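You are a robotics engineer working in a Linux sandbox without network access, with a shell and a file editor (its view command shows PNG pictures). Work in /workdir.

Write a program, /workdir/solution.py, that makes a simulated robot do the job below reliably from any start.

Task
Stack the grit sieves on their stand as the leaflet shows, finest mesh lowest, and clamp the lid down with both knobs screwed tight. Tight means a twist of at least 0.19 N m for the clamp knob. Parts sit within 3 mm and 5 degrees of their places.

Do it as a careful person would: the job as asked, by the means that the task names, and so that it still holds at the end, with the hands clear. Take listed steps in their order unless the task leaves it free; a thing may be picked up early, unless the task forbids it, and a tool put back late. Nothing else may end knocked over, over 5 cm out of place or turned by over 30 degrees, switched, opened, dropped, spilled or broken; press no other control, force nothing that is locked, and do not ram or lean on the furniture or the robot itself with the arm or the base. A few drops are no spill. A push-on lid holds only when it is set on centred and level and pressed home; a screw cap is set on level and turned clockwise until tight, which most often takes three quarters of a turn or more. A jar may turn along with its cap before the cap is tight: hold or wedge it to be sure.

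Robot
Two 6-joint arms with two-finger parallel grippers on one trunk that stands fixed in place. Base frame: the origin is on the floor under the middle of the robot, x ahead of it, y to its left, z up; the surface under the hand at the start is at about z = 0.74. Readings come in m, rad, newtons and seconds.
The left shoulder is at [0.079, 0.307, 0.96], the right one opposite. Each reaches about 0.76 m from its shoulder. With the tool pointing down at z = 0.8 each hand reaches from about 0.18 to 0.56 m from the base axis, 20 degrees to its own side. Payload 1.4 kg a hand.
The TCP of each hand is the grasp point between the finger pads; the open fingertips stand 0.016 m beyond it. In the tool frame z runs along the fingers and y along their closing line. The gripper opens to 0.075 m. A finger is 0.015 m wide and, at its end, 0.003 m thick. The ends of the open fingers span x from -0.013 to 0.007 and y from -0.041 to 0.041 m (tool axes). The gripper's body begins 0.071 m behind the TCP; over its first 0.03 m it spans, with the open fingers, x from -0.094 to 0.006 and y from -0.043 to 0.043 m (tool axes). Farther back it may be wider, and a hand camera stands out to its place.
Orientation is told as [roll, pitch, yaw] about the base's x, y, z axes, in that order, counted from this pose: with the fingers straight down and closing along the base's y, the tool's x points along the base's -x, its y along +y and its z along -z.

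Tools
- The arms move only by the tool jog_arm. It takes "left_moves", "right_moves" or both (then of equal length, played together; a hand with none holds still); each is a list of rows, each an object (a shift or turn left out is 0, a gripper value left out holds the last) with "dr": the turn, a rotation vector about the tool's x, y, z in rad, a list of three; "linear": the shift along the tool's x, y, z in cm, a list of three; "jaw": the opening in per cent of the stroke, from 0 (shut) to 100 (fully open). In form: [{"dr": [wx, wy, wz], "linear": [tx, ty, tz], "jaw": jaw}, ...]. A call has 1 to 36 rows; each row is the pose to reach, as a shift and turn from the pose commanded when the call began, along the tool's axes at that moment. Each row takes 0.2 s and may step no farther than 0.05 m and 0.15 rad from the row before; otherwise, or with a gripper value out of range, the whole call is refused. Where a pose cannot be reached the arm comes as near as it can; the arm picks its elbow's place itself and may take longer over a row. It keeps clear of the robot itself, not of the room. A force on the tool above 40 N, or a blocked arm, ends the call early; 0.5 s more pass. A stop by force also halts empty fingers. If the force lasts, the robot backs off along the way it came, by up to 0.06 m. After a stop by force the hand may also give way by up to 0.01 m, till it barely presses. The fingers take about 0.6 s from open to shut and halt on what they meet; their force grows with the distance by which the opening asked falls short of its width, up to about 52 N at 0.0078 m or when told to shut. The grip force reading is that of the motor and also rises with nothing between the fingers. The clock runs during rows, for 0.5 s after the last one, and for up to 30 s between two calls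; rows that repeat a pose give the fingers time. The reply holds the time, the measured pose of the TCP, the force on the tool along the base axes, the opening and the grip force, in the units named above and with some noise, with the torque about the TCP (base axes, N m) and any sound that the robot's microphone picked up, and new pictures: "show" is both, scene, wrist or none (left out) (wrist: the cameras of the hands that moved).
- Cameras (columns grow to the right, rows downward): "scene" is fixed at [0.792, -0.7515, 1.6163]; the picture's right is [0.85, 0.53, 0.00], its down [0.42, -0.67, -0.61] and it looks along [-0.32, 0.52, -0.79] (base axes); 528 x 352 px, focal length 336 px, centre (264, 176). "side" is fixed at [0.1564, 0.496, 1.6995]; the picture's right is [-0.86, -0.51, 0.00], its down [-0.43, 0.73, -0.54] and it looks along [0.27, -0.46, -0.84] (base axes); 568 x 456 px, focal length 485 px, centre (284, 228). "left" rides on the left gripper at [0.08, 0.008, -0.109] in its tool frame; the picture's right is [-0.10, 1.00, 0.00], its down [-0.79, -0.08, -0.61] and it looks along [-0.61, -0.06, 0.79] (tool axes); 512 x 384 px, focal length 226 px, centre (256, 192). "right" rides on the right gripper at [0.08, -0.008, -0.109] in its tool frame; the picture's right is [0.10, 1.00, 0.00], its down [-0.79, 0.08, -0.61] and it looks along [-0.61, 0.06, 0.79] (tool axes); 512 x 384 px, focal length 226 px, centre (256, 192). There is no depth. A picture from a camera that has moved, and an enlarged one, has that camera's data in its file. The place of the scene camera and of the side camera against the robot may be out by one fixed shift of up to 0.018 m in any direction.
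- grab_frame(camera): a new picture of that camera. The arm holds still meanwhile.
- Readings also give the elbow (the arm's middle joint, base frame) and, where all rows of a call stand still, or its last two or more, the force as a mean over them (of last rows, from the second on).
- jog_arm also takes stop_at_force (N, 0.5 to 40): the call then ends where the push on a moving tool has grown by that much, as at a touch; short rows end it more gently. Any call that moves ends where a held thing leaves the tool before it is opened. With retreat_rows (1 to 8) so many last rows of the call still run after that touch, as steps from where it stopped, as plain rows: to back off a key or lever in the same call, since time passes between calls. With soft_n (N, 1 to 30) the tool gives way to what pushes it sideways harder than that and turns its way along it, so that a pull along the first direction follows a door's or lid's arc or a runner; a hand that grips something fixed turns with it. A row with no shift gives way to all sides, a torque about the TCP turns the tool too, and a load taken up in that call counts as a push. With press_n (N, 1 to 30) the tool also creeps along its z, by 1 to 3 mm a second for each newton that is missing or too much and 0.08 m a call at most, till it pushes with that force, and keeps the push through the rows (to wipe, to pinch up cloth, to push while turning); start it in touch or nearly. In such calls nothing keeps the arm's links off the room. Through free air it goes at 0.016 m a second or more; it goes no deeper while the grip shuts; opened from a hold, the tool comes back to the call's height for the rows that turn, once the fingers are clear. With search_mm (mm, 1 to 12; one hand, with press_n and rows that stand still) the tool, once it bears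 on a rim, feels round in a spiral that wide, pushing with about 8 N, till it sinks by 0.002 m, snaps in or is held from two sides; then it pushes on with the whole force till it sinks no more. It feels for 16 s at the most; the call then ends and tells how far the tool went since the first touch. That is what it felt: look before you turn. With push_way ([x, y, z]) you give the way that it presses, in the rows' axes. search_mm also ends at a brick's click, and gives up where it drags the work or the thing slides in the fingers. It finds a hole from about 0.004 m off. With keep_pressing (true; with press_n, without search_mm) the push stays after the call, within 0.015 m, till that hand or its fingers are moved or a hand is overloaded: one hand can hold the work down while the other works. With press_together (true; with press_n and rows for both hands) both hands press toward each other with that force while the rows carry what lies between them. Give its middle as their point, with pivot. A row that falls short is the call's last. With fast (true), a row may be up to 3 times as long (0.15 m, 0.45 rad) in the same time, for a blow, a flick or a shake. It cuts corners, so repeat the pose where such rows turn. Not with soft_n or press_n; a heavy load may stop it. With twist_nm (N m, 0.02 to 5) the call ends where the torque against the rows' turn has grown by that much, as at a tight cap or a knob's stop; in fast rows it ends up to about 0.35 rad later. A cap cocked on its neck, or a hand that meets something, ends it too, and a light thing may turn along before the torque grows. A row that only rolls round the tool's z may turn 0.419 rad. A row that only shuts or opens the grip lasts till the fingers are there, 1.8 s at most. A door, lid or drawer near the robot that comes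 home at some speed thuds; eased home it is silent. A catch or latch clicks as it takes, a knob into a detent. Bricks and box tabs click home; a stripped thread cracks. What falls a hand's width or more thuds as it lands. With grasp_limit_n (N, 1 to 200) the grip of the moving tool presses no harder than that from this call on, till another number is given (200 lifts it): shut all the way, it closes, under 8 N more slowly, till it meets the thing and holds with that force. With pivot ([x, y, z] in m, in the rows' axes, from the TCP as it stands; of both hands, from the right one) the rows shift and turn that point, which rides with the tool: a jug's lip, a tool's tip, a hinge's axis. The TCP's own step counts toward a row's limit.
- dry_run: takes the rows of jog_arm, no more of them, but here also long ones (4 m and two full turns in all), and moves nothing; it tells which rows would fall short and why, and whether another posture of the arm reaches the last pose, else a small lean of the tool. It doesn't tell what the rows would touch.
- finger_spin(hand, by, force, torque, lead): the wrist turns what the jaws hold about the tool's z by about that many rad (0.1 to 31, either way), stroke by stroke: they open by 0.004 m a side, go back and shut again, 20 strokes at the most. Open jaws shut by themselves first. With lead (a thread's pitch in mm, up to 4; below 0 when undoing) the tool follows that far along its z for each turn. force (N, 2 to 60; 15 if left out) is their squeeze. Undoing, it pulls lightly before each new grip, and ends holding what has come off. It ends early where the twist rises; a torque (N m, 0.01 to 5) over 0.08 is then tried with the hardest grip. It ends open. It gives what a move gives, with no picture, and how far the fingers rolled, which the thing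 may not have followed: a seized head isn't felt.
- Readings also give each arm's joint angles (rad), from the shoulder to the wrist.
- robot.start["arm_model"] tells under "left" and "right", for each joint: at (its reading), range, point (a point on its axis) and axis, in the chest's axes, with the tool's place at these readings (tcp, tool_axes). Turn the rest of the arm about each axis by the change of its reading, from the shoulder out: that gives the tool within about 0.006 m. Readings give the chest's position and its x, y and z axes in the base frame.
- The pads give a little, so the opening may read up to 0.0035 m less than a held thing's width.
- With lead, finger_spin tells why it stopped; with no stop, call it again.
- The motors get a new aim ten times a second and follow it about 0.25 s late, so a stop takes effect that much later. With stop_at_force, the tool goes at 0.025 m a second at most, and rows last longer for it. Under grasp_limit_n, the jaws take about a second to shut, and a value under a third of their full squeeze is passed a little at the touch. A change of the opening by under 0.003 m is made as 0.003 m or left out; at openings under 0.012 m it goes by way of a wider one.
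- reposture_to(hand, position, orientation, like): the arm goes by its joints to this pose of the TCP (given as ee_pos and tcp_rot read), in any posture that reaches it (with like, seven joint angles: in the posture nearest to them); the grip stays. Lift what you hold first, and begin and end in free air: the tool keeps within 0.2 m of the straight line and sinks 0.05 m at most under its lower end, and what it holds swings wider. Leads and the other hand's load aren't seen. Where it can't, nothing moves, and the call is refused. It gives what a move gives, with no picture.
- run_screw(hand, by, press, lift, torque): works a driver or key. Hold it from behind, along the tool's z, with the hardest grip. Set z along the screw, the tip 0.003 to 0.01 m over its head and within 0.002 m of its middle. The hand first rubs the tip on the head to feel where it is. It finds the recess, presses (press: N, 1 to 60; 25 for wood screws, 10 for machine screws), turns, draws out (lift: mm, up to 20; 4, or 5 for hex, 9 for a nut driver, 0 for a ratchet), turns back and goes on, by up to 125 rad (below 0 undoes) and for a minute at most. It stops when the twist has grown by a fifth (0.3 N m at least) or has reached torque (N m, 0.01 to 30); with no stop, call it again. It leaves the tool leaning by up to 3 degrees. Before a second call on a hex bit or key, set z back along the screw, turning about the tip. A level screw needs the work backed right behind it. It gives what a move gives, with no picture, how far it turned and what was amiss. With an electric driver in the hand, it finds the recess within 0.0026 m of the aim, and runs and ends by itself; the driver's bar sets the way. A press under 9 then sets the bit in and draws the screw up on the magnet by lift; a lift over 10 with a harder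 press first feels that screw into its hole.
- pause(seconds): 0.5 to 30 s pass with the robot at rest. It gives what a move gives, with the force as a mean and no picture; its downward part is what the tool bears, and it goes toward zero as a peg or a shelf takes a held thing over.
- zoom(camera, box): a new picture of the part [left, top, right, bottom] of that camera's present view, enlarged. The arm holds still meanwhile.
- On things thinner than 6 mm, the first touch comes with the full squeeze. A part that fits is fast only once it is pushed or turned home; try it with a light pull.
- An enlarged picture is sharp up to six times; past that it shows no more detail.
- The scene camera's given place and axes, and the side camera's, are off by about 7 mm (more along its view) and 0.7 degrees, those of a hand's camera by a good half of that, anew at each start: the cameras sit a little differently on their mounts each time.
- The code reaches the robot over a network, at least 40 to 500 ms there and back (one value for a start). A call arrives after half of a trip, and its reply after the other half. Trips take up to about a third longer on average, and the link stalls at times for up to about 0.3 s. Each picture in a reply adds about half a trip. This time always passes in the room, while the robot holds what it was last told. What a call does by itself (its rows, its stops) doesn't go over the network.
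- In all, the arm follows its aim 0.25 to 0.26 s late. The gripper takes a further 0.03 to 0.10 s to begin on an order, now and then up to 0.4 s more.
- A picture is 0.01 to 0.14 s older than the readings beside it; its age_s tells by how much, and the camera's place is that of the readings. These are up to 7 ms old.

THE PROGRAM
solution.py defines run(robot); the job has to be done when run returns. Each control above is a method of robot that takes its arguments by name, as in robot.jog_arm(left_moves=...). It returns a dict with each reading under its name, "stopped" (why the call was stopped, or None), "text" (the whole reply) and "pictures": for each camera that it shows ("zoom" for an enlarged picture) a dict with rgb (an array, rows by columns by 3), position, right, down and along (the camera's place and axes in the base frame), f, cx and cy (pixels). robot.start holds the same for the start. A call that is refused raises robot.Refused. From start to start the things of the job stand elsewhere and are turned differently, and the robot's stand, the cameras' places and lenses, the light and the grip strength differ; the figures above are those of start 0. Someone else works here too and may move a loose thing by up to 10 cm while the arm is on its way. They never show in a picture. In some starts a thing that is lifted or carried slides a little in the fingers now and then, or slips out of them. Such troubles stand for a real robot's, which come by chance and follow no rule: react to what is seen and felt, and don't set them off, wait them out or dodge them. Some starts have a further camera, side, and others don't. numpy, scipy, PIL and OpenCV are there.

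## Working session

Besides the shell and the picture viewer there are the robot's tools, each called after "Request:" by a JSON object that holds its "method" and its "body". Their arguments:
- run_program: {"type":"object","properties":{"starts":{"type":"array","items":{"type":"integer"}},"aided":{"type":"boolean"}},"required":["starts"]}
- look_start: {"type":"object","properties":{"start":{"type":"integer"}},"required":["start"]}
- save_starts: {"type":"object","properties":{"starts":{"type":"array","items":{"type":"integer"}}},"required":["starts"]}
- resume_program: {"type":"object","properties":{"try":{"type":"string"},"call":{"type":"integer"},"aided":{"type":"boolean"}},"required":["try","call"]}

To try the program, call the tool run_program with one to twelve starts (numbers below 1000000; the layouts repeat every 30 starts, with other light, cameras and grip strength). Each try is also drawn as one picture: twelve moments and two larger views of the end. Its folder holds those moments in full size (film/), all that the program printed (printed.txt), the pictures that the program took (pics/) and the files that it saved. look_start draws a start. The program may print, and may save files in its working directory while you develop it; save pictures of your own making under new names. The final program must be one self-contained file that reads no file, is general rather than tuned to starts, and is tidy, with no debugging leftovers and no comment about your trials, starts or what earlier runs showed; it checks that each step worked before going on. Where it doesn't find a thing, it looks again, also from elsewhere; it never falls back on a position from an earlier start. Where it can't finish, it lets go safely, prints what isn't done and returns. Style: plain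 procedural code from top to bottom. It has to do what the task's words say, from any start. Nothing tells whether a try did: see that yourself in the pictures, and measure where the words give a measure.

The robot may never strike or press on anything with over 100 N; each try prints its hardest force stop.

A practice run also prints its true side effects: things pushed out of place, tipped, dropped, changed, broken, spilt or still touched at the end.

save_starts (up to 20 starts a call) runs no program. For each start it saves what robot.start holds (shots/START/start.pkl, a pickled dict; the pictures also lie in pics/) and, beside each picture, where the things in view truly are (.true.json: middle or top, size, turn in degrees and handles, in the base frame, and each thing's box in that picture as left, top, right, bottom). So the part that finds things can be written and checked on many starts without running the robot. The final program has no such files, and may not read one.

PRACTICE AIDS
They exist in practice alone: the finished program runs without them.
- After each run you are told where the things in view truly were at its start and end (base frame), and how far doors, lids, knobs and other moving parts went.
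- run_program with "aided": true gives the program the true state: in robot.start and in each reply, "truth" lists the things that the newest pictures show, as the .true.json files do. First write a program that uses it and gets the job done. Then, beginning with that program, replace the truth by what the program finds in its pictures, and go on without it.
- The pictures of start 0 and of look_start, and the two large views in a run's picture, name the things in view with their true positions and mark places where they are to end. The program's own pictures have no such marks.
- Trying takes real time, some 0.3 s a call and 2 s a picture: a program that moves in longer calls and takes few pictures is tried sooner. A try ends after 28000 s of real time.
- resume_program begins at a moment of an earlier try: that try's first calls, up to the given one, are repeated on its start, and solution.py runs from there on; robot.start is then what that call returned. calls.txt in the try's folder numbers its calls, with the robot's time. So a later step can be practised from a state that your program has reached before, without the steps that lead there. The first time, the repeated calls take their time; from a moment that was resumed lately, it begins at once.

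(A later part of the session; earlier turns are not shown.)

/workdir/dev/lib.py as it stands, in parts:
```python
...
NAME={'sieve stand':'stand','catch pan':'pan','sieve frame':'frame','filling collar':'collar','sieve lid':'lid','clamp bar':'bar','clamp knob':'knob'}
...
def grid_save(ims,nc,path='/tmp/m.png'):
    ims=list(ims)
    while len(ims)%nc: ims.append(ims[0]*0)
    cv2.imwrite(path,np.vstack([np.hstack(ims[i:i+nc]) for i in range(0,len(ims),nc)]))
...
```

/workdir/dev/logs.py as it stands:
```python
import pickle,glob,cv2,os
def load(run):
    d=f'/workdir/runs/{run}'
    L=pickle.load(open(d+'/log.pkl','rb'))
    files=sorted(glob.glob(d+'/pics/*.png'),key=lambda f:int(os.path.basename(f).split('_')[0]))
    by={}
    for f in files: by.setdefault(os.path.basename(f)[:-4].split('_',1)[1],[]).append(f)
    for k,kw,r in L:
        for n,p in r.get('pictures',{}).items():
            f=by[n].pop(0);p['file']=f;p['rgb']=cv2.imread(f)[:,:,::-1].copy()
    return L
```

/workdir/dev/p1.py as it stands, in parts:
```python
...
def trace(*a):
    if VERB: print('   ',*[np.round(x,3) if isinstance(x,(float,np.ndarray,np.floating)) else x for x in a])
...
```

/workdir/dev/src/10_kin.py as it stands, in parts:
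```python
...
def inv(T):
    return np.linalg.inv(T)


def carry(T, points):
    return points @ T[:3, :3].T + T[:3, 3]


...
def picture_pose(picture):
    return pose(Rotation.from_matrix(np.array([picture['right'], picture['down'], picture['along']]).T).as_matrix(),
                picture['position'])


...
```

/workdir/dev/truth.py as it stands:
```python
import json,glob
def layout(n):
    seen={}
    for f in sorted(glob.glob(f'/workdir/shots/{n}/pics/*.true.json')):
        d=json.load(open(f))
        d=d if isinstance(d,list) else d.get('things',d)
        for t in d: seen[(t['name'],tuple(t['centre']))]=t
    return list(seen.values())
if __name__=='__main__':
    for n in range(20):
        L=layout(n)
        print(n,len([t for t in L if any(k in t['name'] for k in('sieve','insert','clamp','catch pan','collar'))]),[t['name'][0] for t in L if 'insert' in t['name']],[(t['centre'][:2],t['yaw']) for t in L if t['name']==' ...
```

Request:
{"method": "run_program", "body": {"starts": [122,123,124,125,126,127,128,129,135,136,138,139], "aided": true}}

```text
start 122: the program ran to its end; ended at 1615 s after 819 calls; force stops 0; side effects: none; picture: runs/026_start122/film.png
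truly, at the start (base frame, m): sieve stand middle [0.496, -0.2, 0.863], turned -90.0 degrees; catch pan middle [0.334, -0.02, 0.757], turned -22.0 degrees; sieve frame middle [0.344, -0.192, 0.758], turned 44.0 degrees; red mesh insert middle [0.546, -0.416, 0.752], turned -68.0 degrees; sieve frame middle [0.497, 0.058, 0.758], turned -150.0 degrees; yellow mesh insert middle [0.411, -0.541, 0.752], turned -8.0 degrees; sieve frame middle [0.702, 0.251, 0.758], turned 146.0 degrees; green mesh insert middle [0.419, -0.418, 0.752], turned 102.0 degrees; sieve frame middle [0.358, 0.099, 0.758], turned 5.0 degrees; blue mesh insert middle [0.618, -0.535, 0.752], turned 121.0 degrees; filling collar middle [0.429, 0.215, 0.762], turned 14.0 degrees; sieve lid middle [0.554, -0.69, 0.755], turned 116.0 degrees; clamp bar middle [0.651, -0.216, 0.746], turned 100.0 degrees; clamp knob middle [0.3, -0.413, 0.747], turned 75.0 degrees; clamp knob middle [0.524, -0.542, 0.747], turned 38.0 degrees
truly, at the end (base frame, m): sieve stand middle [0.496, -0.2, 0.863], turned -90.0 degrees; catch pan middle [0.496, -0.2, 0.773], turned 34.0 degrees; sieve frame middle [0.496, -0.201, 0.8], turned 63.0 degrees; red mesh insert middle [0.496, -0.2, 0.802], turned 50.0 degrees; sieve frame middle [0.496, -0.2, 0.828], turned -85.0 degrees; yellow mesh insert middle [0.497, -0.201, 0.83], turned 40.0 degrees; sieve frame middle [0.496, -0.2, 0.884], turned 92.0 degrees; green mesh insert middle [0.496, -0.2, 0.858], turned 125.0 degrees; sieve frame middle [0.497, -0.2, 0.856], turned 13.0 degrees; blue mesh insert middle [0.497, -0.199, 0.886], turned 159.0 degrees; filling collar middle [0.496, -0.2, 0.916], turned -20.0 degrees; sieve lid middle [0.495, -0.2, 0.945], turned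 169.0 degrees; clamp bar middle [0.495, -0.2, 0.967], turned 90.0 degrees; clamp knob middle [0.496, -0.278, 0.98], turned 96.0 degrees; clamp knob middle [0.496, -0.122, 0.98], turned 65.0 degrees; small blue echeveria middle [0.386, 0.671, 0.77], turned -90.0 degrees
The sieves are stacked and clamped.

start 123: the program ran to its end; ended at 1141 s after 504 calls; force stops 0; side effects: none; picture: runs/026_start123/film.png
truly, at the start (base frame, m): sieve stand middle [0.535, 0.049, 0.863], turned -139.0 degrees; catch pan middle [0.464, 0.227, 0.757], turned -77.0 degrees; sieve frame middle [0.478, 0.399, 0.758], turned 112.0 degrees; red mesh insert middle [0.522, -0.126, 0.752], turned -95.0 degrees; sieve frame middle [0.605, 0.3, 0.758], turned -2.0 degrees; yellow mesh insert middle [0.417, -0.425, 0.752], turned 37.0 degrees; sieve frame middle [0.325, 0.481, 0.758], turned -144.0 degrees; green mesh insert middle [0.295, -0.184, 0.752], turned -145.0 degrees; sieve frame middle [0.304, 0.098, 0.758], turned -145.0 degrees; blue mesh insert middle [0.476, -0.258, 0.752], turned -173.0 degrees; filling collar middle [0.279, 0.339, 0.762], turned 85.0 degrees; sieve lid middle [0.577, -0.417, 0.755], turned 177.0 degrees; clamp bar middle [0.388, 0.048, 0.746], turned -90.0 degrees; clamp knob middle [0.604, -0.124, 0.747], turned -58.0 degrees; clamp knob middle [0.441, -0.113, 0.747], turned 106.0 degrees
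truly, at the end (base frame, m): sieve stand middle [0.535, 0.049, 0.863], turned -139.0 degrees; catch pan middle [0.535, 0.048, 0.773], turned -53.0 degrees; sieve frame middle [0.535, 0.05, 0.856], turned 116.0 degrees; red mesh insert middle [0.536, 0.048, 0.802], turned -125.0 degrees; sieve frame middle [0.535, 0.049, 0.828], turned 58.0 degrees; yellow mesh insert middle [0.536, 0.05, 0.83], turned 43.0 degrees; sieve frame middle [0.535, 0.05, 0.884], turned -178.0 degrees; green mesh insert middle [0.534, 0.05, 0.858], turned -63.0 degrees; sieve frame middle [0.536, 0.049, 0.8], turned -88.0 degrees; blue mesh insert middle [0.534, 0.05, 0.886], turned -128.0 degrees; filling collar middle [0.534, 0.05, 0.916], turned 119.0 degrees; sieve lid middle [0.567, -0.036, 0.755], turned 169.0 degrees; clamp bar middle [0.388, 0.048, 0.746], turned -90.0 degrees; clamp knob middle [0.604, -0.124, 0.747], turned -58.0 degrees; clamp knob middle [0.441, -0.113, 0.747], turned 106.0 degrees
Not done, could not seat the lid. Left to do: seat the lid, seat the bar, seat the knob, seat the knob, tighten the knobs.

start 124: the program ran to its end; ended at 1242 s after 417 calls; force stops 0; side effects: none; picture: runs/026_start124/film.png
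truly, at the start (base frame, m): sieve stand middle [0.471, -0.285, 0.863], turned -180.0 degrees; catch pan middle [0.424, -0.126, 0.757], turned -86.0 degrees; sieve frame middle [0.543, -0.122, 0.758], turned 31.0 degrees; red mesh insert middle [0.421, -0.418, 0.752], turned 8.0 degrees; sieve frame middle [0.585, 0.025, 0.758], turned 4.0 degrees; yellow mesh insert middle [0.351, -0.517, 0.752], turned -89.0 degrees; sieve frame middle [0.619, 0.184, 0.758], turned 24.0 degrees; green mesh insert middle [0.413, -0.746, 0.752], turned 179.0 degrees; sieve frame middle [0.372, 0.056, 0.758], turned 8.0 degrees; blue mesh insert middle [0.533, -0.494, 0.752], turned 62.0 degrees; filling collar middle [0.385, 0.186, 0.762], turned -140.0 degrees; sieve lid middle [0.515, -0.774, 0.755], turned -7.0 degrees; clamp bar middle [0.297, -0.236, 0.746], turned -71.0 degrees; clamp knob middle [0.561, -0.678, 0.747], turned 10.0 degrees; clamp knob middle [0.44, -0.638, 0.747], turned -137.0 degrees; small blue echeveria middle [0.386, 0.571, 0.77], turned -90.0 degrees
truly, at the end (base frame, m): sieve stand middle [0.471, -0.285, 0.863], turned -180.0 degrees; catch pan middle [0.472, -0.285, 0.773], turned -85.0 degrees; sieve frame middle [0.472, -0.285, 0.8], turned 41.0 degrees; red mesh insert middle [0.472, -0.285, 0.802], turned 106.0 degrees; sieve frame middle [0.471, -0.285, 0.828], turned -60.0 degrees; yellow mesh insert middle [0.472, -0.284, 0.83], turned 39.0 degrees; sieve frame middle [0.619, 0.184, 0.758], turned 24.0 degrees; green mesh insert middle [0.413, -0.746, 0.752], turned 179.0 degrees; sieve frame middle [0.501, -0.076, 0.758], turned -2.0 degrees; blue mesh insert middle [0.533, -0.494, 0.752], turned 62.0 degrees; filling collar middle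 [0.385, 0.186, 0.762], turned -140.0 degrees; sieve lid middle [0.515, -0.774, 0.755], turned -7.0 degrees; clamp bar middle [0.297, -0.236, 0.746], turned -71.0 degrees; clamp knob middle [0.561, -0.678, 0.747], turned 10.0 degrees; clamp knob middle [0.44, -0.638, 0.747], turned -137.0 degrees; small blue echeveria middle [0.386, 0.571, 0.77], turned -90.0 degrees
Not done, could not seat the frame. Left to do: seat the frame, seat the green insert, seat the frame, seat the blue insert, seat the collar, seat the lid, seat the bar, seat the knob, seat the knob, tighten the knobs.

start 125: the program ran to its end; ended at 712 s after 275 calls; force stops 0; side effects: none; picture: runs/026_start125/film.png
truly, at the start (base frame, m): sieve stand middle [0.406, 0.14, 0.863], turned 4.0 degrees; catch pan middle [0.264, 0.269, 0.757], turned 95.0 degrees; sieve frame middle [0.404, 0.435, 0.758], turned 30.0 degrees; red mesh insert middle [0.53, -0.08, 0.752], turned -6.0 degrees; sieve frame middle [0.571, 0.408, 0.758], turned -9.0 degrees; yellow mesh insert middle [0.288, -0.171, 0.752], turned 73.0 degrees; sieve frame middle [0.485, 0.568, 0.758], turned 91.0 degrees; green mesh insert middle [0.568, 0.064, 0.752], turned 5.0 degrees; sieve frame middle [0.271, 0.431, 0.758], turned 176.0 degrees; blue mesh insert middle [0.403, -0.112, 0.752], turned 7.0 degrees; filling collar middle [0.366, 0.572, 0.762], turned 50.0 degrees; sieve lid middle [0.445, -0.287, 0.755], turned -33.0 degrees; clamp bar middle [0.238, 0.109, 0.746], turned 88.0 degrees; clamp knob middle [0.56, -0.417, 0.747], turned -168.0 degrees; clamp knob middle [0.531, -0.188, 0.747], turned 154.0 degrees
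truly, at the end (base frame, m): 
Not done, could not seat the frame. Left to do: seat the frame, seat the yellow insert, seat the frame, seat the green insert, seat the frame, seat the blue insert, seat the collar, seat the lid, seat the bar, seat the knob, seat the knob, tighten the knobs.

start 126: the program ran to its end; ended at 864 s after 217 calls; force stops 0; side effects: none; picture: runs/026_start126/film.png
truly, at the start (base frame, m): sieve stand middle [0.477, 0.054, 0.863], turned -85.0 degrees; catch pan middle [0.247, 0.158, 0.757], turned -172.0 degrees; sieve frame middle [0.464, 0.225, 0.758], turned -76.0 degrees; red mesh insert middle [0.47, -0.128, 0.752], turned -95.0 degrees; sieve frame middle [0.304, 0.275, 0.758], turned 110.0 degrees; yellow mesh insert middle [0.294, -0.347, 0.752], turned -163.0 degrees; sieve frame middle [0.559, 0.513, 0.758], turned -124.0 degrees; green mesh insert middle [0.365, -0.165, 0.752], turned -178.0 degrees; sieve frame middle [0.455, 0.35, 0.758], turned -176.0 degrees; blue mesh insert middle [0.46, -0.234, 0.752], turned -88.0 degrees; filling collar middle [0.328, 0.465, 0.762], turned -65.0 degrees; sieve lid middle [0.248, -0.142, 0.755], turned -79.0 degrees; clamp bar middle [0.348, 0.074, 0.746], turned -81.0 degrees; clamp knob middle [0.615, -0.301, 0.747], turned -95.0 degrees; clamp knob middle [0.323, -0.24, 0.747], turned -63.0 degrees
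truly, at the end (base frame, m): sieve stand middle [0.477, 0.054, 0.863], turned -85.0 degrees; catch pan middle [0.478, 0.053, 0.773], turned 104.0 degrees; sieve frame middle [0.342, 0.114, 0.77], turned -85.0 degrees; red mesh insert middle [0.47, -0.128, 0.752], turned -95.0 degrees; sieve frame middle [0.304, 0.275, 0.758], turned 110.0 degrees; yellow mesh insert middle [0.294, -0.347, 0.752], turned -163.0 degrees; sieve frame middle [0.559, 0.513, 0.758], turned -124.0 degrees; green mesh insert middle [0.365, -0.165, 0.752], turned -178.0 degrees; sieve frame middle [0.455, 0.35, 0.758], turned -176.0 degrees; blue mesh insert middle [0.46, -0.234, 0.752], turned -88.0 degrees; filling collar middle [0.328, 0.465, 0.762], turned -65.0 degrees; sieve lid middle [0.248, -0.142, 0.755], turned -79.0 degrees; clamp bar middle [0.348, 0.074, 0.746], turned -81.0 degrees; clamp knob middle [0.615, -0.301, 0.747], turned -95.0 degrees; clamp knob middle [0.323, -0.24, 0.747], turned -63.0 degrees
Not done, could not seat the frame. Left to do: seat the frame, seat the red insert, seat the frame, seat the yellow insert, seat the frame, seat the green insert, seat the frame, seat the blue insert, seat the collar, seat the lid, seat the bar, seat the knob, seat the knob, tighten the knobs.

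start 127: the program ran to its end; ended at 1593 s after 737 calls; force stops 0; side effects: none; picture: runs/026_start127/film.png
truly, at the start (base frame, m): sieve stand middle [0.459, 0.057, 0.863], turned -92.0 degrees; catch pan middle [0.289, 0.209, 0.757], turned 109.0 degrees; sieve frame middle [0.546, 0.231, 0.758], turned -10.0 degrees; red mesh insert middle [0.32, 0.046, 0.752], turned -78.0 degrees; sieve frame middle [0.611, 0.367, 0.758], turned 40.0 degrees; yellow mesh insert middle [0.281, -0.29, 0.752], turned -20.0 degrees; sieve frame middle [0.49, 0.517, 0.758], turned -128.0 degrees; green mesh insert middle [0.295, -0.126, 0.752], turned 70.0 degrees; sieve frame middle [0.433, 0.366, 0.758], turned -115.0 degrees; blue mesh insert middle [0.546, -0.24, 0.752], turned -112.0 degrees; filling collar middle [0.282, 0.436, 0.762], turned 47.0 degrees; sieve lid middle [0.532, -0.364, 0.755], turned 162.0 degrees; clamp bar middle [0.485, -0.122, 0.746], turned -156.0 degrees; clamp knob middle [0.449, -0.246, 0.747], turned 28.0 degrees; clamp knob middle [0.376, -0.46, 0.747], turned 131.0 degrees
truly, at the end (base frame, m): sieve stand middle [0.459, 0.057, 0.863], turned -92.0 degrees; catch pan middle [0.46, 0.056, 0.773], turned 111.0 degrees; sieve frame middle [0.461, 0.056, 0.8], turned -59.0 degrees; red mesh insert middle [0.462, 0.056, 0.802], turned -22.0 degrees; sieve frame middle [0.461, 0.056, 0.856], turned -38.0 degrees; yellow mesh insert middle [0.46, 0.057, 0.83], turned -63.0 degrees; sieve frame middle [0.461, 0.056, 0.884], turned 120.0 degrees; green mesh insert middle [0.461, 0.056, 0.858], turned 114.0 degrees; sieve frame middle [0.46, 0.057, 0.828], turned 158.0 degrees; blue mesh insert middle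 [0.462, 0.057, 0.886], turned -104.0 degrees; filling collar middle [0.46, 0.056, 0.916], turned -41.0 degrees; sieve lid middle [0.46, 0.056, 0.945], turned -108.0 degrees; clamp bar middle [0.459, 0.056, 0.967], turned -92.0 degrees; clamp knob middle [0.462, 0.135, 0.98], turned 88.0 degrees; clamp knob middle [0.457, -0.021, 0.98], turned 172.0 degrees
The sieves are stacked and clamped.

start 128: the program ran to its end; ended at 581 s after 211 calls; force stops 0; side effects: none; picture: runs/026_start128/film.png
truly, at the start (base frame, m): sieve stand middle [0.486, 0.125, 0.863], turned -115.0 degrees; catch pan middle [0.379, 0.33, 0.757], turned -82.0 degrees; sieve frame middle [0.529, 0.31, 0.758], turned 79.0 degrees; red mesh insert middle [0.267, -0.054, 0.752], turned 34.0 degrees; sieve frame middle [0.437, 0.452, 0.758], turned -82.0 degrees; yellow mesh insert middle [0.3, -0.235, 0.752], turned -87.0 degrees; sieve frame middle [0.317, 0.516, 0.758], turned -177.0 degrees; green mesh insert middle [0.402, -0.071, 0.752], turned 152.0 degrees; sieve frame middle [0.236, 0.385, 0.758], turned -62.0 degrees; blue mesh insert middle [0.303, -0.357, 0.752], turned -71.0 degrees; filling collar middle [0.404, 0.647, 0.762], turned -94.0 degrees; sieve lid middle [0.53, -0.12, 0.755], turned -162.0 degrees; clamp bar middle [0.296, 0.14, 0.746], turned -86.0 degrees; clamp knob middle [0.578, -0.259, 0.747], turned -52.0 degrees; clamp knob middle [0.421, -0.268, 0.747], turned -166.0 degrees; leaflet middle [0.699, 0.096, 0.873], turned -90.0 degrees
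truly, at the end (base frame, m): 
Not done, could not seat the frame. Left to do: seat the frame, seat the yellow insert, seat the frame, seat the green insert, seat the frame, seat the blue insert, seat the collar, seat the lid, seat the bar, seat the knob, seat the knob, tighten the knobs.

start 129: the program ran to its end; ended at 1514 s after 735 calls; force stops 0; side effects: none; picture: runs/026_start129/film.png
truly, at the start (base frame, m): sieve stand middle [0.468, 0.135, 0.863], turned -88.0 degrees; catch pan middle [0.31, 0.234, 0.757], turned -108.0 degrees; sieve frame middle [0.283, 0.071, 0.758], turned -79.0 degrees; red mesh insert middle [0.604, 0.049, 0.752], turned -15.0 degrees; sieve frame middle [0.485, 0.358, 0.758], turned -142.0 degrees; yellow mesh insert middle [0.352, -0.219, 0.752], turned -177.0 degrees; sieve frame middle [0.606, 0.538, 0.758], turned 119.0 degrees; green mesh insert middle [0.302, -0.103, 0.752], turned 139.0 degrees; sieve frame middle [0.341, 0.371, 0.758], turned -24.0 degrees; blue mesh insert middle [0.367, -0.369, 0.752], turned -124.0 degrees; filling collar middle [0.387, 0.498, 0.762], turned 110.0 degrees; sieve lid middle [0.522, -0.341, 0.755], turned 165.0 degrees; clamp bar middle [0.545, -0.103, 0.746], turned -154.0 degrees; clamp knob middle [0.445, -0.011, 0.747], turned 98.0 degrees; clamp knob middle [0.607, -0.242, 0.747], turned -32.0 degrees
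truly, at the end (base frame, m): sieve stand middle [0.468, 0.135, 0.863], turned -88.0 degrees; catch pan middle [0.468, 0.134, 0.773], turned -113.0 degrees; sieve frame middle [0.468, 0.135, 0.8], turned -95.0 degrees; red mesh insert middle [0.468, 0.136, 0.802], turned -30.0 degrees; sieve frame middle [0.468, 0.135, 0.828], turned 153.0 degrees; yellow mesh insert middle [0.468, 0.135, 0.83], turned -126.0 degrees; sieve frame middle [0.468, 0.136, 0.884], turned 29.0 degrees; green mesh insert middle [0.467, 0.135, 0.858], turned -162.0 degrees; sieve frame middle [0.468, 0.136, 0.856], turned -105.0 degrees; blue mesh insert middle [0.468, 0.136, 0.886], turned -87.0 degrees; filling collar middle [0.468, 0.136, 0.916], turned 36.0 degrees; sieve lid middle [0.468, 0.135, 0.945], turned -144.0 degrees; clamp bar middle [0.469, 0.135, 0.967], turned 92.0 degrees; clamp knob middle [0.47, 0.057, 0.98], turned 70.0 degrees; clamp knob middle [0.465, 0.213, 0.98], turned 26.0 degrees
The sieves are stacked and clamped.

start 135: the program ran to its end; ended at 790 s after 335 calls; force stops 0; side effects: none; picture: runs/026_start135/film.png
truly, at the start (base frame, m): sieve stand middle [0.579, 0.002, 0.863], turned -87.0 degrees; catch pan middle [0.399, 0.209, 0.757], turned -91.0 degrees; sieve frame middle [0.533, 0.181, 0.758], turned -85.0 degrees; red mesh insert middle [0.565, -0.176, 0.752], turned -76.0 degrees; sieve frame middle [0.571, 0.326, 0.758], turned 73.0 degrees; yellow mesh insert middle [0.4, -0.379, 0.752], turned 104.0 degrees; sieve frame middle [0.49, 0.516, 0.758], turned 33.0 degrees; green mesh insert middle [0.399, -0.191, 0.752], turned -116.0 degrees; sieve frame middle [0.457, 0.039, 0.758], turned 180.0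 degrees; blue mesh insert middle [0.524, -0.284, 0.752], turned -103.0 degrees; filling collar middle [0.391, 0.362, 0.762], turned -126.0 degrees; sieve lid middle [0.531, -0.41, 0.755], turned -34.0 degrees; clamp bar middle [0.341, -0.009, 0.746], turned -113.0 degrees; clamp knob middle [0.373, -0.303, 0.747], turned -89.0 degrees; clamp knob middle [0.305, -0.214, 0.747], turned 11.0 degrees
truly, at the end (base frame, m): sieve stand middle [0.579, 0.002, 0.863], turned -87.0 degrees; catch pan middle [0.579, 0.002, 0.773], turned -114.0 degrees; sieve frame middle [0.58, 0.001, 0.828], turned -110.0 degrees; red mesh insert middle [0.579, 0.003, 0.802], turned -91.0 degrees; sieve frame middle [0.58, 0.002, 0.856], turned 26.0 degrees; yellow mesh insert middle [0.58, 0.002, 0.83], turned 127.0 degrees; sieve frame middle [0.581, 0.002, 0.884], turned -12.0 degrees; green mesh insert middle [0.58, 0.003, 0.858], turned -124.0 degrees; sieve frame middle [0.579, 0.002, 0.8], turned -177.0 degrees; blue mesh insert middle [0.512, -0.072, 0.753], turned -34.0 degrees; filling collar middle [0.391, 0.362, 0.762], turned -126.0 degrees; sieve lid middle [0.531, -0.41, 0.755], turned -34.0 degrees; clamp bar middle [0.341, -0.009, 0.746], turned -113.0 degrees; clamp knob middle [0.373, -0.303, 0.747], turned -89.0 degrees; clamp knob middle [0.305, -0.214, 0.747], turned 11.0 degrees
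Not done, could not seat the blue insert. Left to do: seat the blue insert, seat the collar, seat the lid, seat the bar, seat the knob, seat the knob, tighten the knobs.

start 136: the program ran to its end; ended at 595 s after 177 calls; force stops 0; side effects: none; picture: runs/026_start136/film.png
truly, at the start (base frame, m): sieve stand middle [0.496, 0.1, 0.863], turned -90.0 degrees; catch pan middle [0.35, 0.262, 0.757], turned 52.0 degrees; sieve frame middle [0.491, 0.283, 0.758], turned -87.0 degrees; red mesh insert middle [0.541, -0.093, 0.752], turned -146.0 degrees; sieve frame middle [0.626, 0.365, 0.758], turned -82.0 degrees; yellow mesh insert middle [0.35, 0.1, 0.752], turned 134.0 degrees; sieve frame middle [0.614, 0.523, 0.758], turned -49.0 degrees; green mesh insert middle [0.35, -0.149, 0.752], turned -147.0 degrees; sieve frame middle [0.389, 0.421, 0.758], turned 110.0 degrees; blue mesh insert middle [0.525, -0.256, 0.752], turned 140.0 degrees; filling collar middle [0.458, 0.579, 0.762], turned 41.0 degrees; sieve lid middle [0.352, -0.341, 0.755], turned 138.0 degrees; clamp bar middle [0.597, 0.144, 0.746], turned 88.0 degrees; clamp knob middle [0.433, -0.186, 0.747], turned 173.0 degrees; clamp knob middle [0.329, -0.244, 0.747], turned -175.0 degrees
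truly, at the end (base frame, m): 
Not done, could not seat the frame. Left to do: seat the frame, seat the red insert, seat the frame, seat the yellow insert, seat the frame, seat the green insert, seat the frame, seat the blue insert, seat the collar, seat the lid, seat the bar, seat the knob, seat the knob, tighten the knobs.

start 138: the program ran to its end; ended at 1700 s after 769 calls; force stops 0; side effects: none; picture: runs/026_start138/film.png
truly, at the start (base frame, m): sieve stand middle [0.557, 0.003, 0.863], turned -95.0 degrees; catch pan middle [0.374, 0.168, 0.757], turned 71.0 degrees; sieve frame middle [0.488, 0.187, 0.758], turned -88.0 degrees; red mesh insert middle [0.575, -0.167, 0.752], turned 162.0 degrees; sieve frame middle [0.5, 0.326, 0.758], turned -119.0 degrees; yellow mesh insert middle [0.457, -0.18, 0.752], turned 142.0 degrees; sieve frame middle [0.647, 0.399, 0.758], turned -164.0 degrees; green mesh insert middle [0.33, -0.179, 0.752], turned 15.0 degrees; sieve frame middle [0.3, 0.282, 0.758], turned -179.0 degrees; blue mesh insert middle [0.54, -0.291, 0.752], turned 89.0 degrees; filling collar middle [0.368, 0.446, 0.762], turned 91.0 degrees; sieve lid middle [0.505, -0.405, 0.755], turned 46.0 degrees; clamp bar middle [0.374, -0.029, 0.746], turned -38.0 degrees; clamp knob middle [0.355, -0.431, 0.747], turned -145.0 degrees; clamp knob middle [0.372, -0.346, 0.747], turned 141.0 degrees
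truly, at the end (base frame, m): sieve stand middle [0.557, 0.004, 0.863], turned -95.0 degrees; catch pan middle [0.558, 0.004, 0.773], turned 69.0 degrees; sieve frame middle [0.558, 0.005, 0.8], turned -139.0 degrees; red mesh insert middle [0.559, 0.005, 0.802], turned 125.0 degrees; sieve frame middle [0.558, 0.005, 0.828], turned -177.0 degrees; yellow mesh insert middle [0.559, 0.004, 0.83], turned 173.0 degrees; sieve frame middle [0.558, 0.005, 0.884], turned 144.0 degrees; green mesh insert middle [0.558, 0.006, 0.858], turned 57.0 degrees; sieve frame middle [0.559, 0.005, 0.856], turned 132.0 degrees; blue mesh insert middle [0.559, 0.006, 0.886], turned 104.0 degrees; filling collar middle [0.557, 0.005, 0.916], turned 26.0 degrees; sieve lid middle [0.557, 0.004, 0.945], turned 84.0 degrees; clamp bar middle [0.557, 0.005, 0.967], turned 85.0 degrees; clamp knob middle [0.551, -0.074, 0.98], turned -116.0 degrees; clamp knob middle [0.563, 0.081, 0.98], turned -168.0 degrees
The sieves are stacked and clamped.

start 139: the program ran to its end; ended at 1632 s after 671 calls; force stops 0; side effects: none; picture: runs/026_start139/film.png
truly, at the start (base frame, m): sieve stand middle [0.459, -0.263, 0.863], turned -8.0 degrees; catch pan middle [0.317, 0.059, 0.757], turned 1.0 degrees; sieve frame middle [0.518, -0.109, 0.758], turned -98.0 degrees; red mesh insert middle [0.455, -0.451, 0.752], turned 33.0 degrees; sieve frame middle [0.461, 0.17, 0.758], turned 128.0 degrees; yellow mesh insert middle [0.212, -0.543, 0.752], turned -80.0 degrees; sieve frame middle [0.45, 0.304, 0.758], turned 88.0 degrees; green mesh insert middle [0.219, -0.36, 0.752], turned 13.0 degrees; sieve frame middle [0.204, 0.087, 0.758], turned 161.0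 degrees; blue mesh insert middle [0.328, -0.453, 0.752], turned -80.0 degrees; filling collar middle [0.305, 0.296, 0.762], turned 117.0 degrees; sieve lid middle [0.42, -0.671, 0.755], turned -153.0 degrees; clamp bar middle [0.266, -0.206, 0.746], turned -65.0 degrees; clamp knob middle [0.272, -0.672, 0.747], turned -25.0 degrees; clamp knob middle [0.322, -0.616, 0.747], turned 121.0 degrees; small blue echeveria middle [0.286, 0.671, 0.77], turned -90.0 degrees
truly, at the end (base frame, m): sieve stand middle [0.459, -0.263, 0.863], turned -8.0 degrees; catch pan middle [0.46, -0.263, 0.773], turned -43.0 degrees; sieve frame middle [0.46, -0.263, 0.8], turned -109.0 degrees; red mesh insert middle [0.46, -0.264, 0.802], turned 131.0 degrees; sieve frame middle [0.46, -0.263, 0.828], turned 99.0 degrees; yellow mesh insert middle [0.46, -0.262, 0.83], turned 28.0 degrees; sieve frame middle [0.46, -0.263, 0.884], turned 33.0 degrees; green mesh insert middle [0.461, -0.264, 0.858], turned 163.0 degrees; sieve frame middle [0.46, -0.263, 0.856], turned 89.0 degrees; blue mesh insert middle [0.46, -0.264, 0.886], turned 11.0 degrees; filling collar middle [0.459, -0.263, 0.916], turned 71.0 degrees; sieve lid middle [0.459, -0.263, 0.945], turned -100.0 degrees; clamp bar middle [0.46, -0.263, 0.967], turned 172.0 degrees; clamp knob middle [0.382, -0.252, 0.98], turned 25.0 degrees; clamp knob middle [0.537, -0.274, 0.98], turned 152.0 degrees; small blue echeveria middle [0.286, 0.671, 0.77], turned -90.0 degrees
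The sieves are stacked and clamped.
```

```bash
cd /workdir/dev && python st.py 026 | sed -E 's/ m( m)*/ m/; s/ [dl]\[[^]]*\][0-9.]*//g' | grep -vE '^ *[0-9]+ [a-z ]{6} [lr][0-9 ]{2}[ *] m$' | grep -v TIGHT | cut -c1-260
```

```text
== 026_start122 The sieves are stacked and clamped.
  48 pan    r40  MOVED(pan 52)
  55 pan    r40  INJECT pan 5 10 DROPPED pan [0.417 -0.15 0.86] FALLEN pan 0.506 [0.423 -0.137 0.753] 17.9
 131 red in r15  INJECT red insert 8 20 SOUND heard: thud DROPPED red insert [0.419 -0.324 0.972] MOVED(red 16)
 167 frame  r30  INJECT frame 7 19 DROPPED frame [0.39 -0.081 0.863] MOVED(frame 38)
 385 lid    r45  m MOVED(bar 25)
 416 bar    r40*
 434 bar    l70  INJECT bar 11 12 SOUND heard: thud DROPPED bar [0.497 -0.145 1.0] FALLEN bar 0.402 [0.44 -0.201 0.761] 4.8
 457 bar    l50* MOVED(bar 174)
 462 bar    r45*
== 026_start123 at the lid. Left to do: seat the lid, seat the bar, seat the knob, seat the knob, tighten the knobs.
  69 frame  l30  INJECT frame 2 11 DROPPED frame [0.391 0.123 0.862] MOVED(frame 58)
  82 frame  l30  MOVED(frame 1)
  89 frame  l30  MOVED(frame 2)
  96 frame  l30  INJECT frame 1 10 DROPPED frame [0.397 0.113 0.858] FALLEN frame 0.564 [0.366 0.077 0.75] 14.8
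 156 frame  l30  INJECT frame 6 13 DROPPED frame [0.51 0.175 0.893] FALLEN frame 0.41 [0.56 0.158 0.749] 16.0
 245 green  l30  INJECT green insert 1 18 DROPPED green insert [0.341 -0.108 0.886] MOVED(green 46)
 258 green  l30  INJECT green insert 4 20 SOUND heard: thud DROPPED green insert [0.364 -0.043 0.972] FALLEN green insert 0.569 [0.371 -0.069 0.744] 12.3
 325 blue i r0 *
 398 lid    r45  INJECT lid 13 16 DROPPED lid [0.535 0.026 0.99] real time 1855.8 cpu 325.5
== 026_start124 nsert, seat the collar, seat the lid, seat the bar, seat the knob, seat the knob, tighten the knobs.
  72 frame  r30  DROPPED frame [0.567 -0.162 0.843] MOVED(frame 3)
 207 frame  r25  INJECT frame 11 14 DROPPED frame [0.491 -0.311 0.918] FALLEN frame 0.396 [0.625 0.169 0.754] 4.3
 249 frame  l30* FALLEN frame 0.416 [0.627 0.171 0.752] 4.2
 276 frame  l30* FALLEN frame 0.408 [0.626 0.169 0.754] 5.0
 303 frame  l30* FALLEN frame 0.387 [0.625 0.169 0.754] 4.5
 330 frame  l30* real time 2021.3 cpu 533.3
== 026_start125 nsert, seat the collar, seat the lid, seat the bar, seat the knob, seat the knob, tighten the knobs.
  67 frame  l30  INJECT frame 1 14 DROPPED frame [0.395 0.417 0.853] MOVED(frame 57)
  81 frame  l30  INJECT frame 4 13 DROPPED frame [0.418 0.334 0.86] MOVED(frame 52)
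  94 frame  l30  INJECT frame 4 11 DROPPED frame [0.416 0.265 0.856] MOVED(frame 44)
 107 frame  l30  INJECT frame 0 7 DROPPED frame [0.412 0.27 0.858] MOVED(frame 58)
 171 frame  l30  INJECT frame 9 13 DROPPED frame [0.422 0.209 0.885] real time 1438.2 cpu 297.3
== 026_start126 nsert, seat the collar, seat the lid, seat the bar, seat the knob, seat the knob, tighten the knobs.
  71 frame  l30  INJECT frame 8 17 SOUND heard: thud DROPPED frame [0.307 0.062 0.927] MOVED(frame 49)
  92 frame  r50  MOVED(frame 10)
 101 frame  r50  MOVED(frame 27) MOVED(frame 7)
 111 frame  r50  MOVED(frame 8)
 121 frame  r50  MOVED(frame 7)
 131 frame  r50  MOVED(frame 8)
 141 frame  r50  MOVED(frame 9)
 151 frame  r50  MOVED(frame 7)
 161 frame  r50  MOVED(frame 7)
 171 frame  r50  MOVED(frame 7)
 181 frame  r50  MOVED(frame 29) MOVED(frame 7)
 191 frame  r50  MOVED(frame 7)
 201 frame  r50  MOVED(frame 7)
 211 frame  r50  real time 1652.2 cpu 424.2
== 026_start127 The sieves are stacked and clamped.
 231 frame  l25  SOUND heard: thud DROPPED frame [0.434 0.264 0.916] MOVED(frame 45)
 327 lid    r35  INJECT lid 18 19 DROPPED lid [0.461 0.054 0.992] FALLEN lid 0.566 [0.463 0.056 0.934] 20.1
 369 bar    l40 
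 379 bar    r45  MOVED(bar 7) m
 419 knob   r0 *
== 026_start128 nsert, seat the collar, seat the lid, seat the bar, seat the knob, seat the knob, tighten the knobs.
 114 frame  l35  INJECT frame 14 18 DROPPED frame [0.457 0.173 0.897] real time 1270.7 cpu 273.7
== 026_start129 The sieves are stacked and clamped.
  48 pan    r35  MOVED(pan 94)
 187 frame  l30  INJECT frame 4 16 SOUND heard: thud DROPPED frame [0.354 0.229 0.886] MOVED(frame 34)
 247 frame  l35  INJECT frame 17 24 SOUND heard: thud DROPPED frame [0.384 0.142 0.959] MOVED(frame 60)
 363 bar    r40*
 437 knob   r25*
 455 knob   l20  m none m m
== 026_start135 nsert, seat the collar, seat the lid, seat the bar, seat the knob, seat the knob, tighten the knobs.
 251 blue i r45  INJECT blue insert 10 18 SOUND heard: thud DROPPED blue insert [0.553 -0.04 1.0] FALLEN blue insert 0.51 [0.518 -0.072 0.749] 15.8
 276 blue i r40 
 285 blue i l45 
 295 blue i r55 
 305 blue i l50  MOVED(blue 2)
 324 blue i l40  MOVED(blue 6) real time 1458.9 cpu 224.1
== 026_start136 nsert, seat the collar, seat the lid, seat the bar, seat the knob, seat the knob, tighten the knobs.
  70 frame  l30  INJECT frame 9 13 DROPPED frame [0.438 0.105 0.872] real time 1258.1 cpu 279.1
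== 026_start138 The sieves are stacked and clamped.
  73 frame  l30  DROPPED frame [0.465 0.154 0.815] MOVED(frame 3)
  84 frame  l30  INJECT frame 9 10 DROPPED frame [0.519 0 0.851] FALLEN frame 0.552 [0.553 0.01 0.787] 15.3
 239 frame  l35  INJECT frame 0 19 DROPPED frame [0.624 0.306 0.866] MOVED(frame 60)
 360 bar    l40* FALLEN bar 0.629 [0.427 -0.018 0.773] 1.3
 368 bar    r50* FALLEN bar 0.824 [0.359 0.065 0.739] 0.748
 373 bar    l40* INJECT bar 9 14 SOUND heard: thud DROPPED bar [0.459 0.045 1.0] FALLEN bar 0.84 [0.559 0.053 1.0] 4.6
 387 bar    r70  MOVED(bar 149)
 396 bar    l35* FALLEN bar 0.77 [0.476 -0.066 0.753] 9.0
 401 bar    l35*
 444 knob   r0 *
== 026_start139 The sieves are stacked and clamped.
 203 frame  l55 
 222 frame  l0 *
 267 blue i r10  INJECT blue insert 0 15 DROPPED blue insert [0.348 -0.429 0.869] MOVED(blue 29)
```

```bash
cd /workdir/dev && python - <<'E'
import cv2,glob,numpy as np
ims=[]
for s in (123,124,125,126,128,136):
    f=sorted(glob.glob(f'/workdir/runs/026_start{s}/film/*'))[-1];im=cv2.imread(f);im=cv2.resize(im,(640,400));cv2.putText(im,str(s),(5,20),0,.7,(0,255,255),2);ims.append(im)
cv2.imwrite('/tmp/m.png',np.vstack([np.hstack(ims[:3]),np.hstack(ims[3:])]))
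E
```

```text
(no output)
```

View /tmp/m.png

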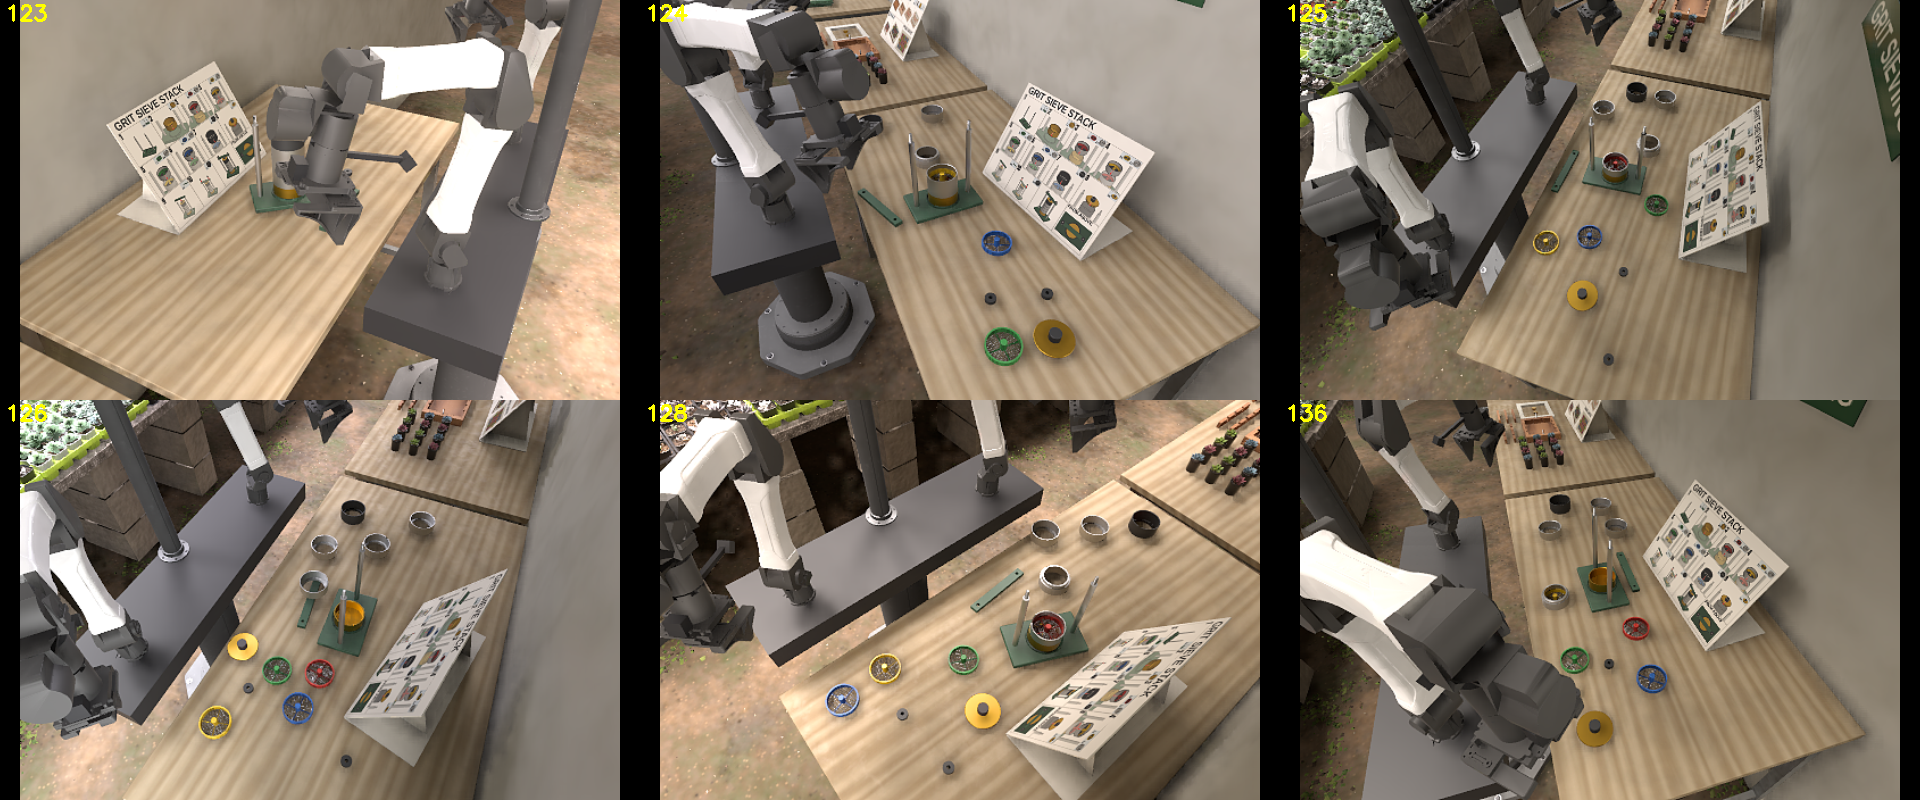

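```bash
cd /workdir/dev && sed -n '/^92 plan/,/^121 plan/p' /workdir/runs/026_start126/trace.txt | cut -c1-170 | grep -v jog; cat > f1.py <<'E'
from lib import *
ims=[]
for run,name in (('026_start123','lid'),('026_start124','frame'),('026_start125','frame'),('026_start128','frame'),('026_start135','blue insert'),('026_start136','frame')):
    L=load(run);job=pickle.load(open(sorted(glob.glob(f'/workdir/runs/{run}/job*.pkl'))[-1],'rb'))
    c0=[int(l.split()[0]) for l in open(f'/workdir/runs/{run}/trace.txt') if 'INJECT' in l][-1]
    known=[t.T[:3,3] for t in job.things if t.name==name and not t.lost and name=='frame']
    best=None
    for n,kw,r in L[c0+2:]:
        for t in r.get('truth') or []:
            if NAME.get(t['name'])==name and all(np.linalg.norm(np.array(t['centre'][:2])-k[:2])>.012 for k in known) and n=='zoom':
                p=r['pictures']['zoom'];P=carry(inv(picture_pose(p)),np.array(t['centre']));uv=P[:2]/P[2]*p['f']+[p['cx'],p['cy']];s=p['f']/P[2]*.07
                if P[2]>0 and (uv>s*.7).all() and (uv<np.array(p['rgb'].shape[1::-1])-s*.7).all() and (best is None or s>best[0]): best=(s,uv,p,t)
    s,uv,p,t=best;print(run,t['centre'],t['foot_top_z'],{k:v for k,v in t.items() if k not in('centre','foot_top_z','name','box')})
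    ims.append(cv2.resize(cv2.getRectSubPix(p['rgb'][:,:,::-1].copy(),(int(2*s),int(2*s)),tuple(uv)),(260,260)))
grid_save(ims,6)
E
python f1.py | cut -c1-200
```

```text
92 plan frame right stops 0 ease 0.74 0.764 pitch 50.0 off [-0.009 -0.041] to [0.479 0.046 0.782]
94   flat bar 0.287
95   see frame sc 0.32 sh 0.91 d [-8.5 -4.9 12.4] tilt 0.5 sd [0 0.1 0.1] v0095_20.jpg
97   flat bar 0.281
101   flat bar 0.246
101 MOVED frame [0.352 0.117] [0.345 0.109 0.752] score 0.467
101   flat bar 0.221
101 plan frame right stops 0 ease 0.712 0.764 pitch 50.0 off [-0.009 -0.041] to [0.479 0.046 0.782]
104   flat bar 0.295
104 MOVED frame [0.31 0.271] [0.31 0.299 0.734] score 0.442
105   see frame sc 0.07 sh 0.93 d [-5.2 5.2 5.3] tilt 0.3 sd [0.1 0.2 0.2] v0105_21.jpg
107   flat bar 0.263
111   flat bar 0.236
111 MOVED frame [0.351 0.104] [0.345 0.109 0.752] score 0.456
111   flat bar 0.217
111 plan frame right stops 0 ease 0.708 0.764 pitch 50.0 off [-0.009 -0.041] to [0.479 0.046 0.782]
114   flat bar 0.274
115   see frame sc 0.07 sh 0.90 d [-5.4 4.9 5.2] tilt 0.6 sd [0.1 0.2 0.2] v0115_22.jpg
117   flat bar 0.286
121   flat bar 0.253
121 MOVED frame [0.351 0.103] [0.345 0.109 0.752] score 0.457
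121   flat bar 0.224
121 plan frame right stops 0 ease 0.705 0.764 pitch 50.0 off [-0.009 -0.041] to [0.479 0.046 0.782]
026_start123 [0.567, -0.036, 0.755] [0.74, 0.77] {'size': [0.084, 0.084, 0.03], 'yaw': 169.0, 'tilt': 180}
026_start124 [0.619, 0.184, 0.758] [0.74, 0.776] {'size': [0.084, 0.084, 0.036], 'yaw': 24.0, 'tilt': 0}Traceback (most recent call last):
  File "/workdir/dev/f1.py", line 13, in <module>
    s,uv,p,t=best;print(run,t['centre'],t['foot_top_z'],{k:v for k,v in t.items() if k not in('centre','foot_top_z','name','box')})
    ^^^^^^^^
TypeError: cannot unpack non-iterable NoneType object
```

View /tmp/m.png

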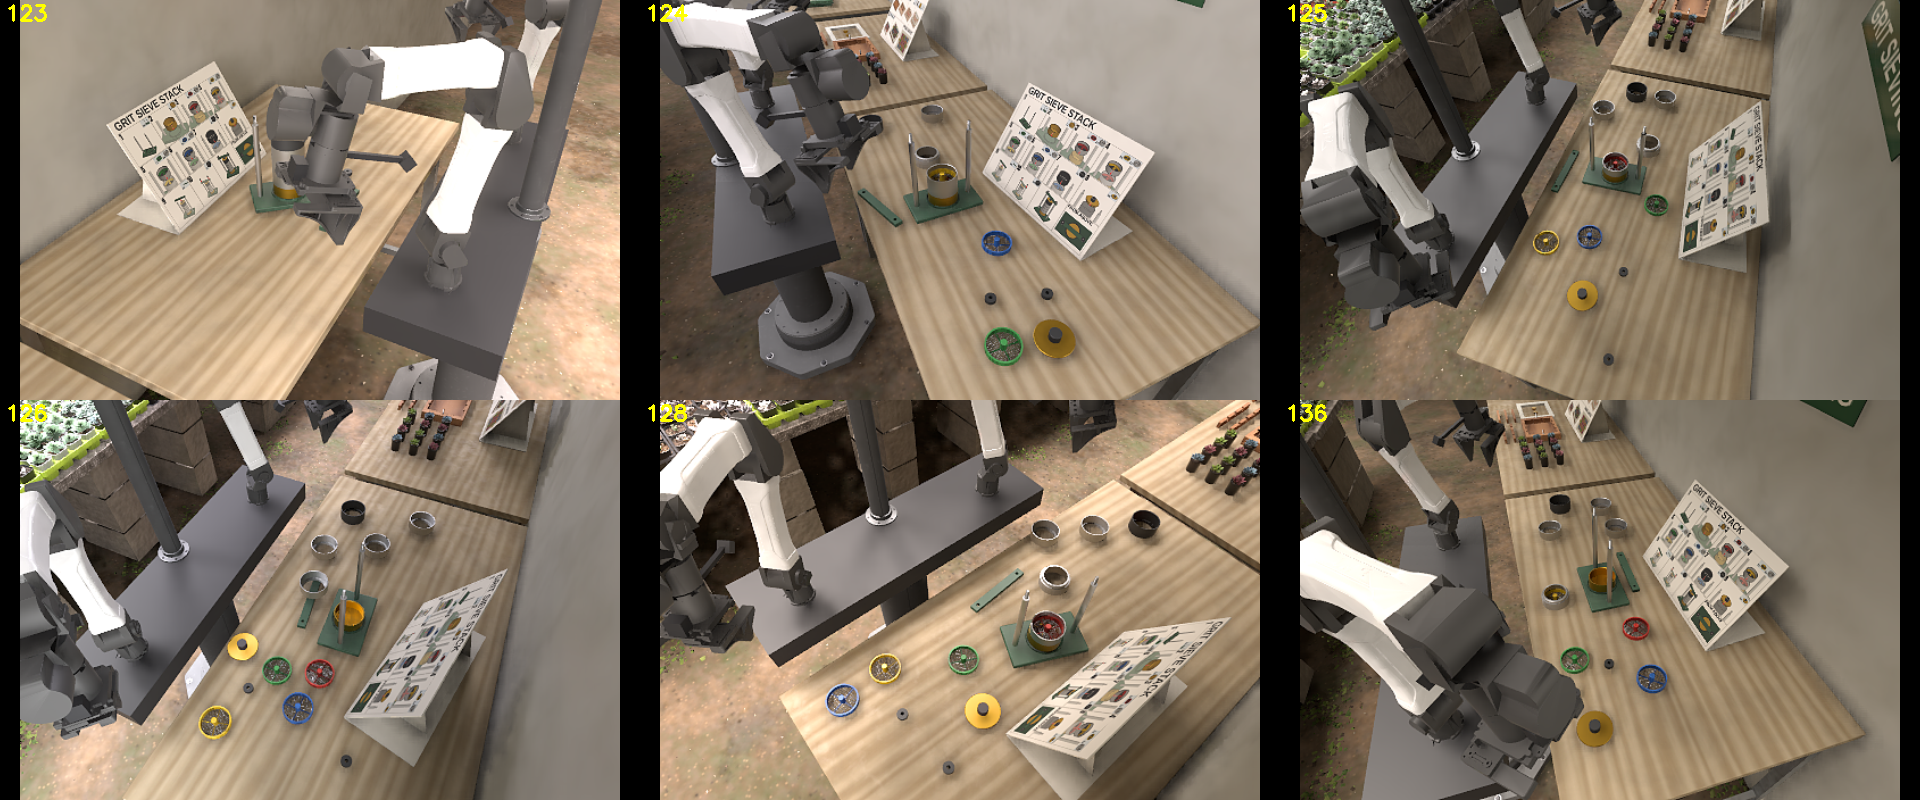

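```bash
cd /workdir/dev && cat > f2.py <<'E'
from lib import *
for d in sorted(glob.glob('/workdir/runs/02[46]*')):
    L=pickle.load(open(d+'/log.pkl','rb'));out=[]
    lines=open(d+'/trace.txt').read().split('\n')
    for i,l in enumerate(lines):
        if 'DROPPED' in l:
            c=int(l.split()[0]);name=l.split('DROPPED ')[1].split(' [')[0];at=np.array([float(x) for x in l.split('[')[1][:-1].split()])
            inj=any('INJECT' in x for x in lines[i-4:i])
            before={}
            for n,kw,r in L[:c]:
                for t in r.get('truth') or []: before[tuple(t['centre'])]=1
            got=None
            for n,kw,r in L[c+1:c+40]:
                for t in r.get('truth') or []:
                    if NAME.get(t['name'])==name and tuple(t['centre']) not in before and got is None and (np.hypot(t['centre'][0]-at[0],t['centre'][1]-at[1])>.012 or t['centre'][2]<at[2]-.04): got=t
            out.append('%s%s h%d d%d z%d t%s'%('' if inj else 'REAL ',name[:3],1000*(at[2]-.74),1000*np.hypot(got['centre'][0]-at[0],got['centre'][1]-at[1]),1000*(got['foot_top_z'][0]-.74),got['tilt']) if got else name[:3]+' ?')
    print(d[-3:],' | '.join(out))
E
python f2.py
```

```text
120 yel h194 d156 z-5 t18
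121 red h145 d33 z64 t1
131 pan h112 d30 z0 t0 | red h142 d116 z-5 t175
122 pan h120 d9 z-5 t18 | red h231 d16 z0 t0 | fra h123 d73 z0 t0 | bar h260 d157 z0 t179
123 fra h122 d71 z0 t3 | fra h118 d50 z-5 t14 | fra h153 d47 z-4 t16 | gre h146 d45 z66 t1 | gre h231 d26 z-1 t12 | lid h250 d69 z0 t180
124 REAL fra h102 d42 z0 t0 | fra h178 d235 z0 t180
125 fra h112 d17 z0 t1 | fra h120 d20 z0 t0 | fra h115 d3 z0 t0 | fra h118 d16 z0 t1 | fra ?
126 fra h187 d62 z12 t0
127 REAL fra h176 d79 z0 t0 | lid h252 d4 z190 t0
128 fra ?
129 fra h146 d63 z0 t1 | fra h218 d68 z0 t0
135 blu h260 d52 z-14 t162
136 fra ?
138 REAL fra h74 d39 z0 t0 | fra h110 d37 z35 t16 | fra h126 d96 z0 t0 | bar h260 d112 z0 t9
139 blu h129 d26 z68 t0
```

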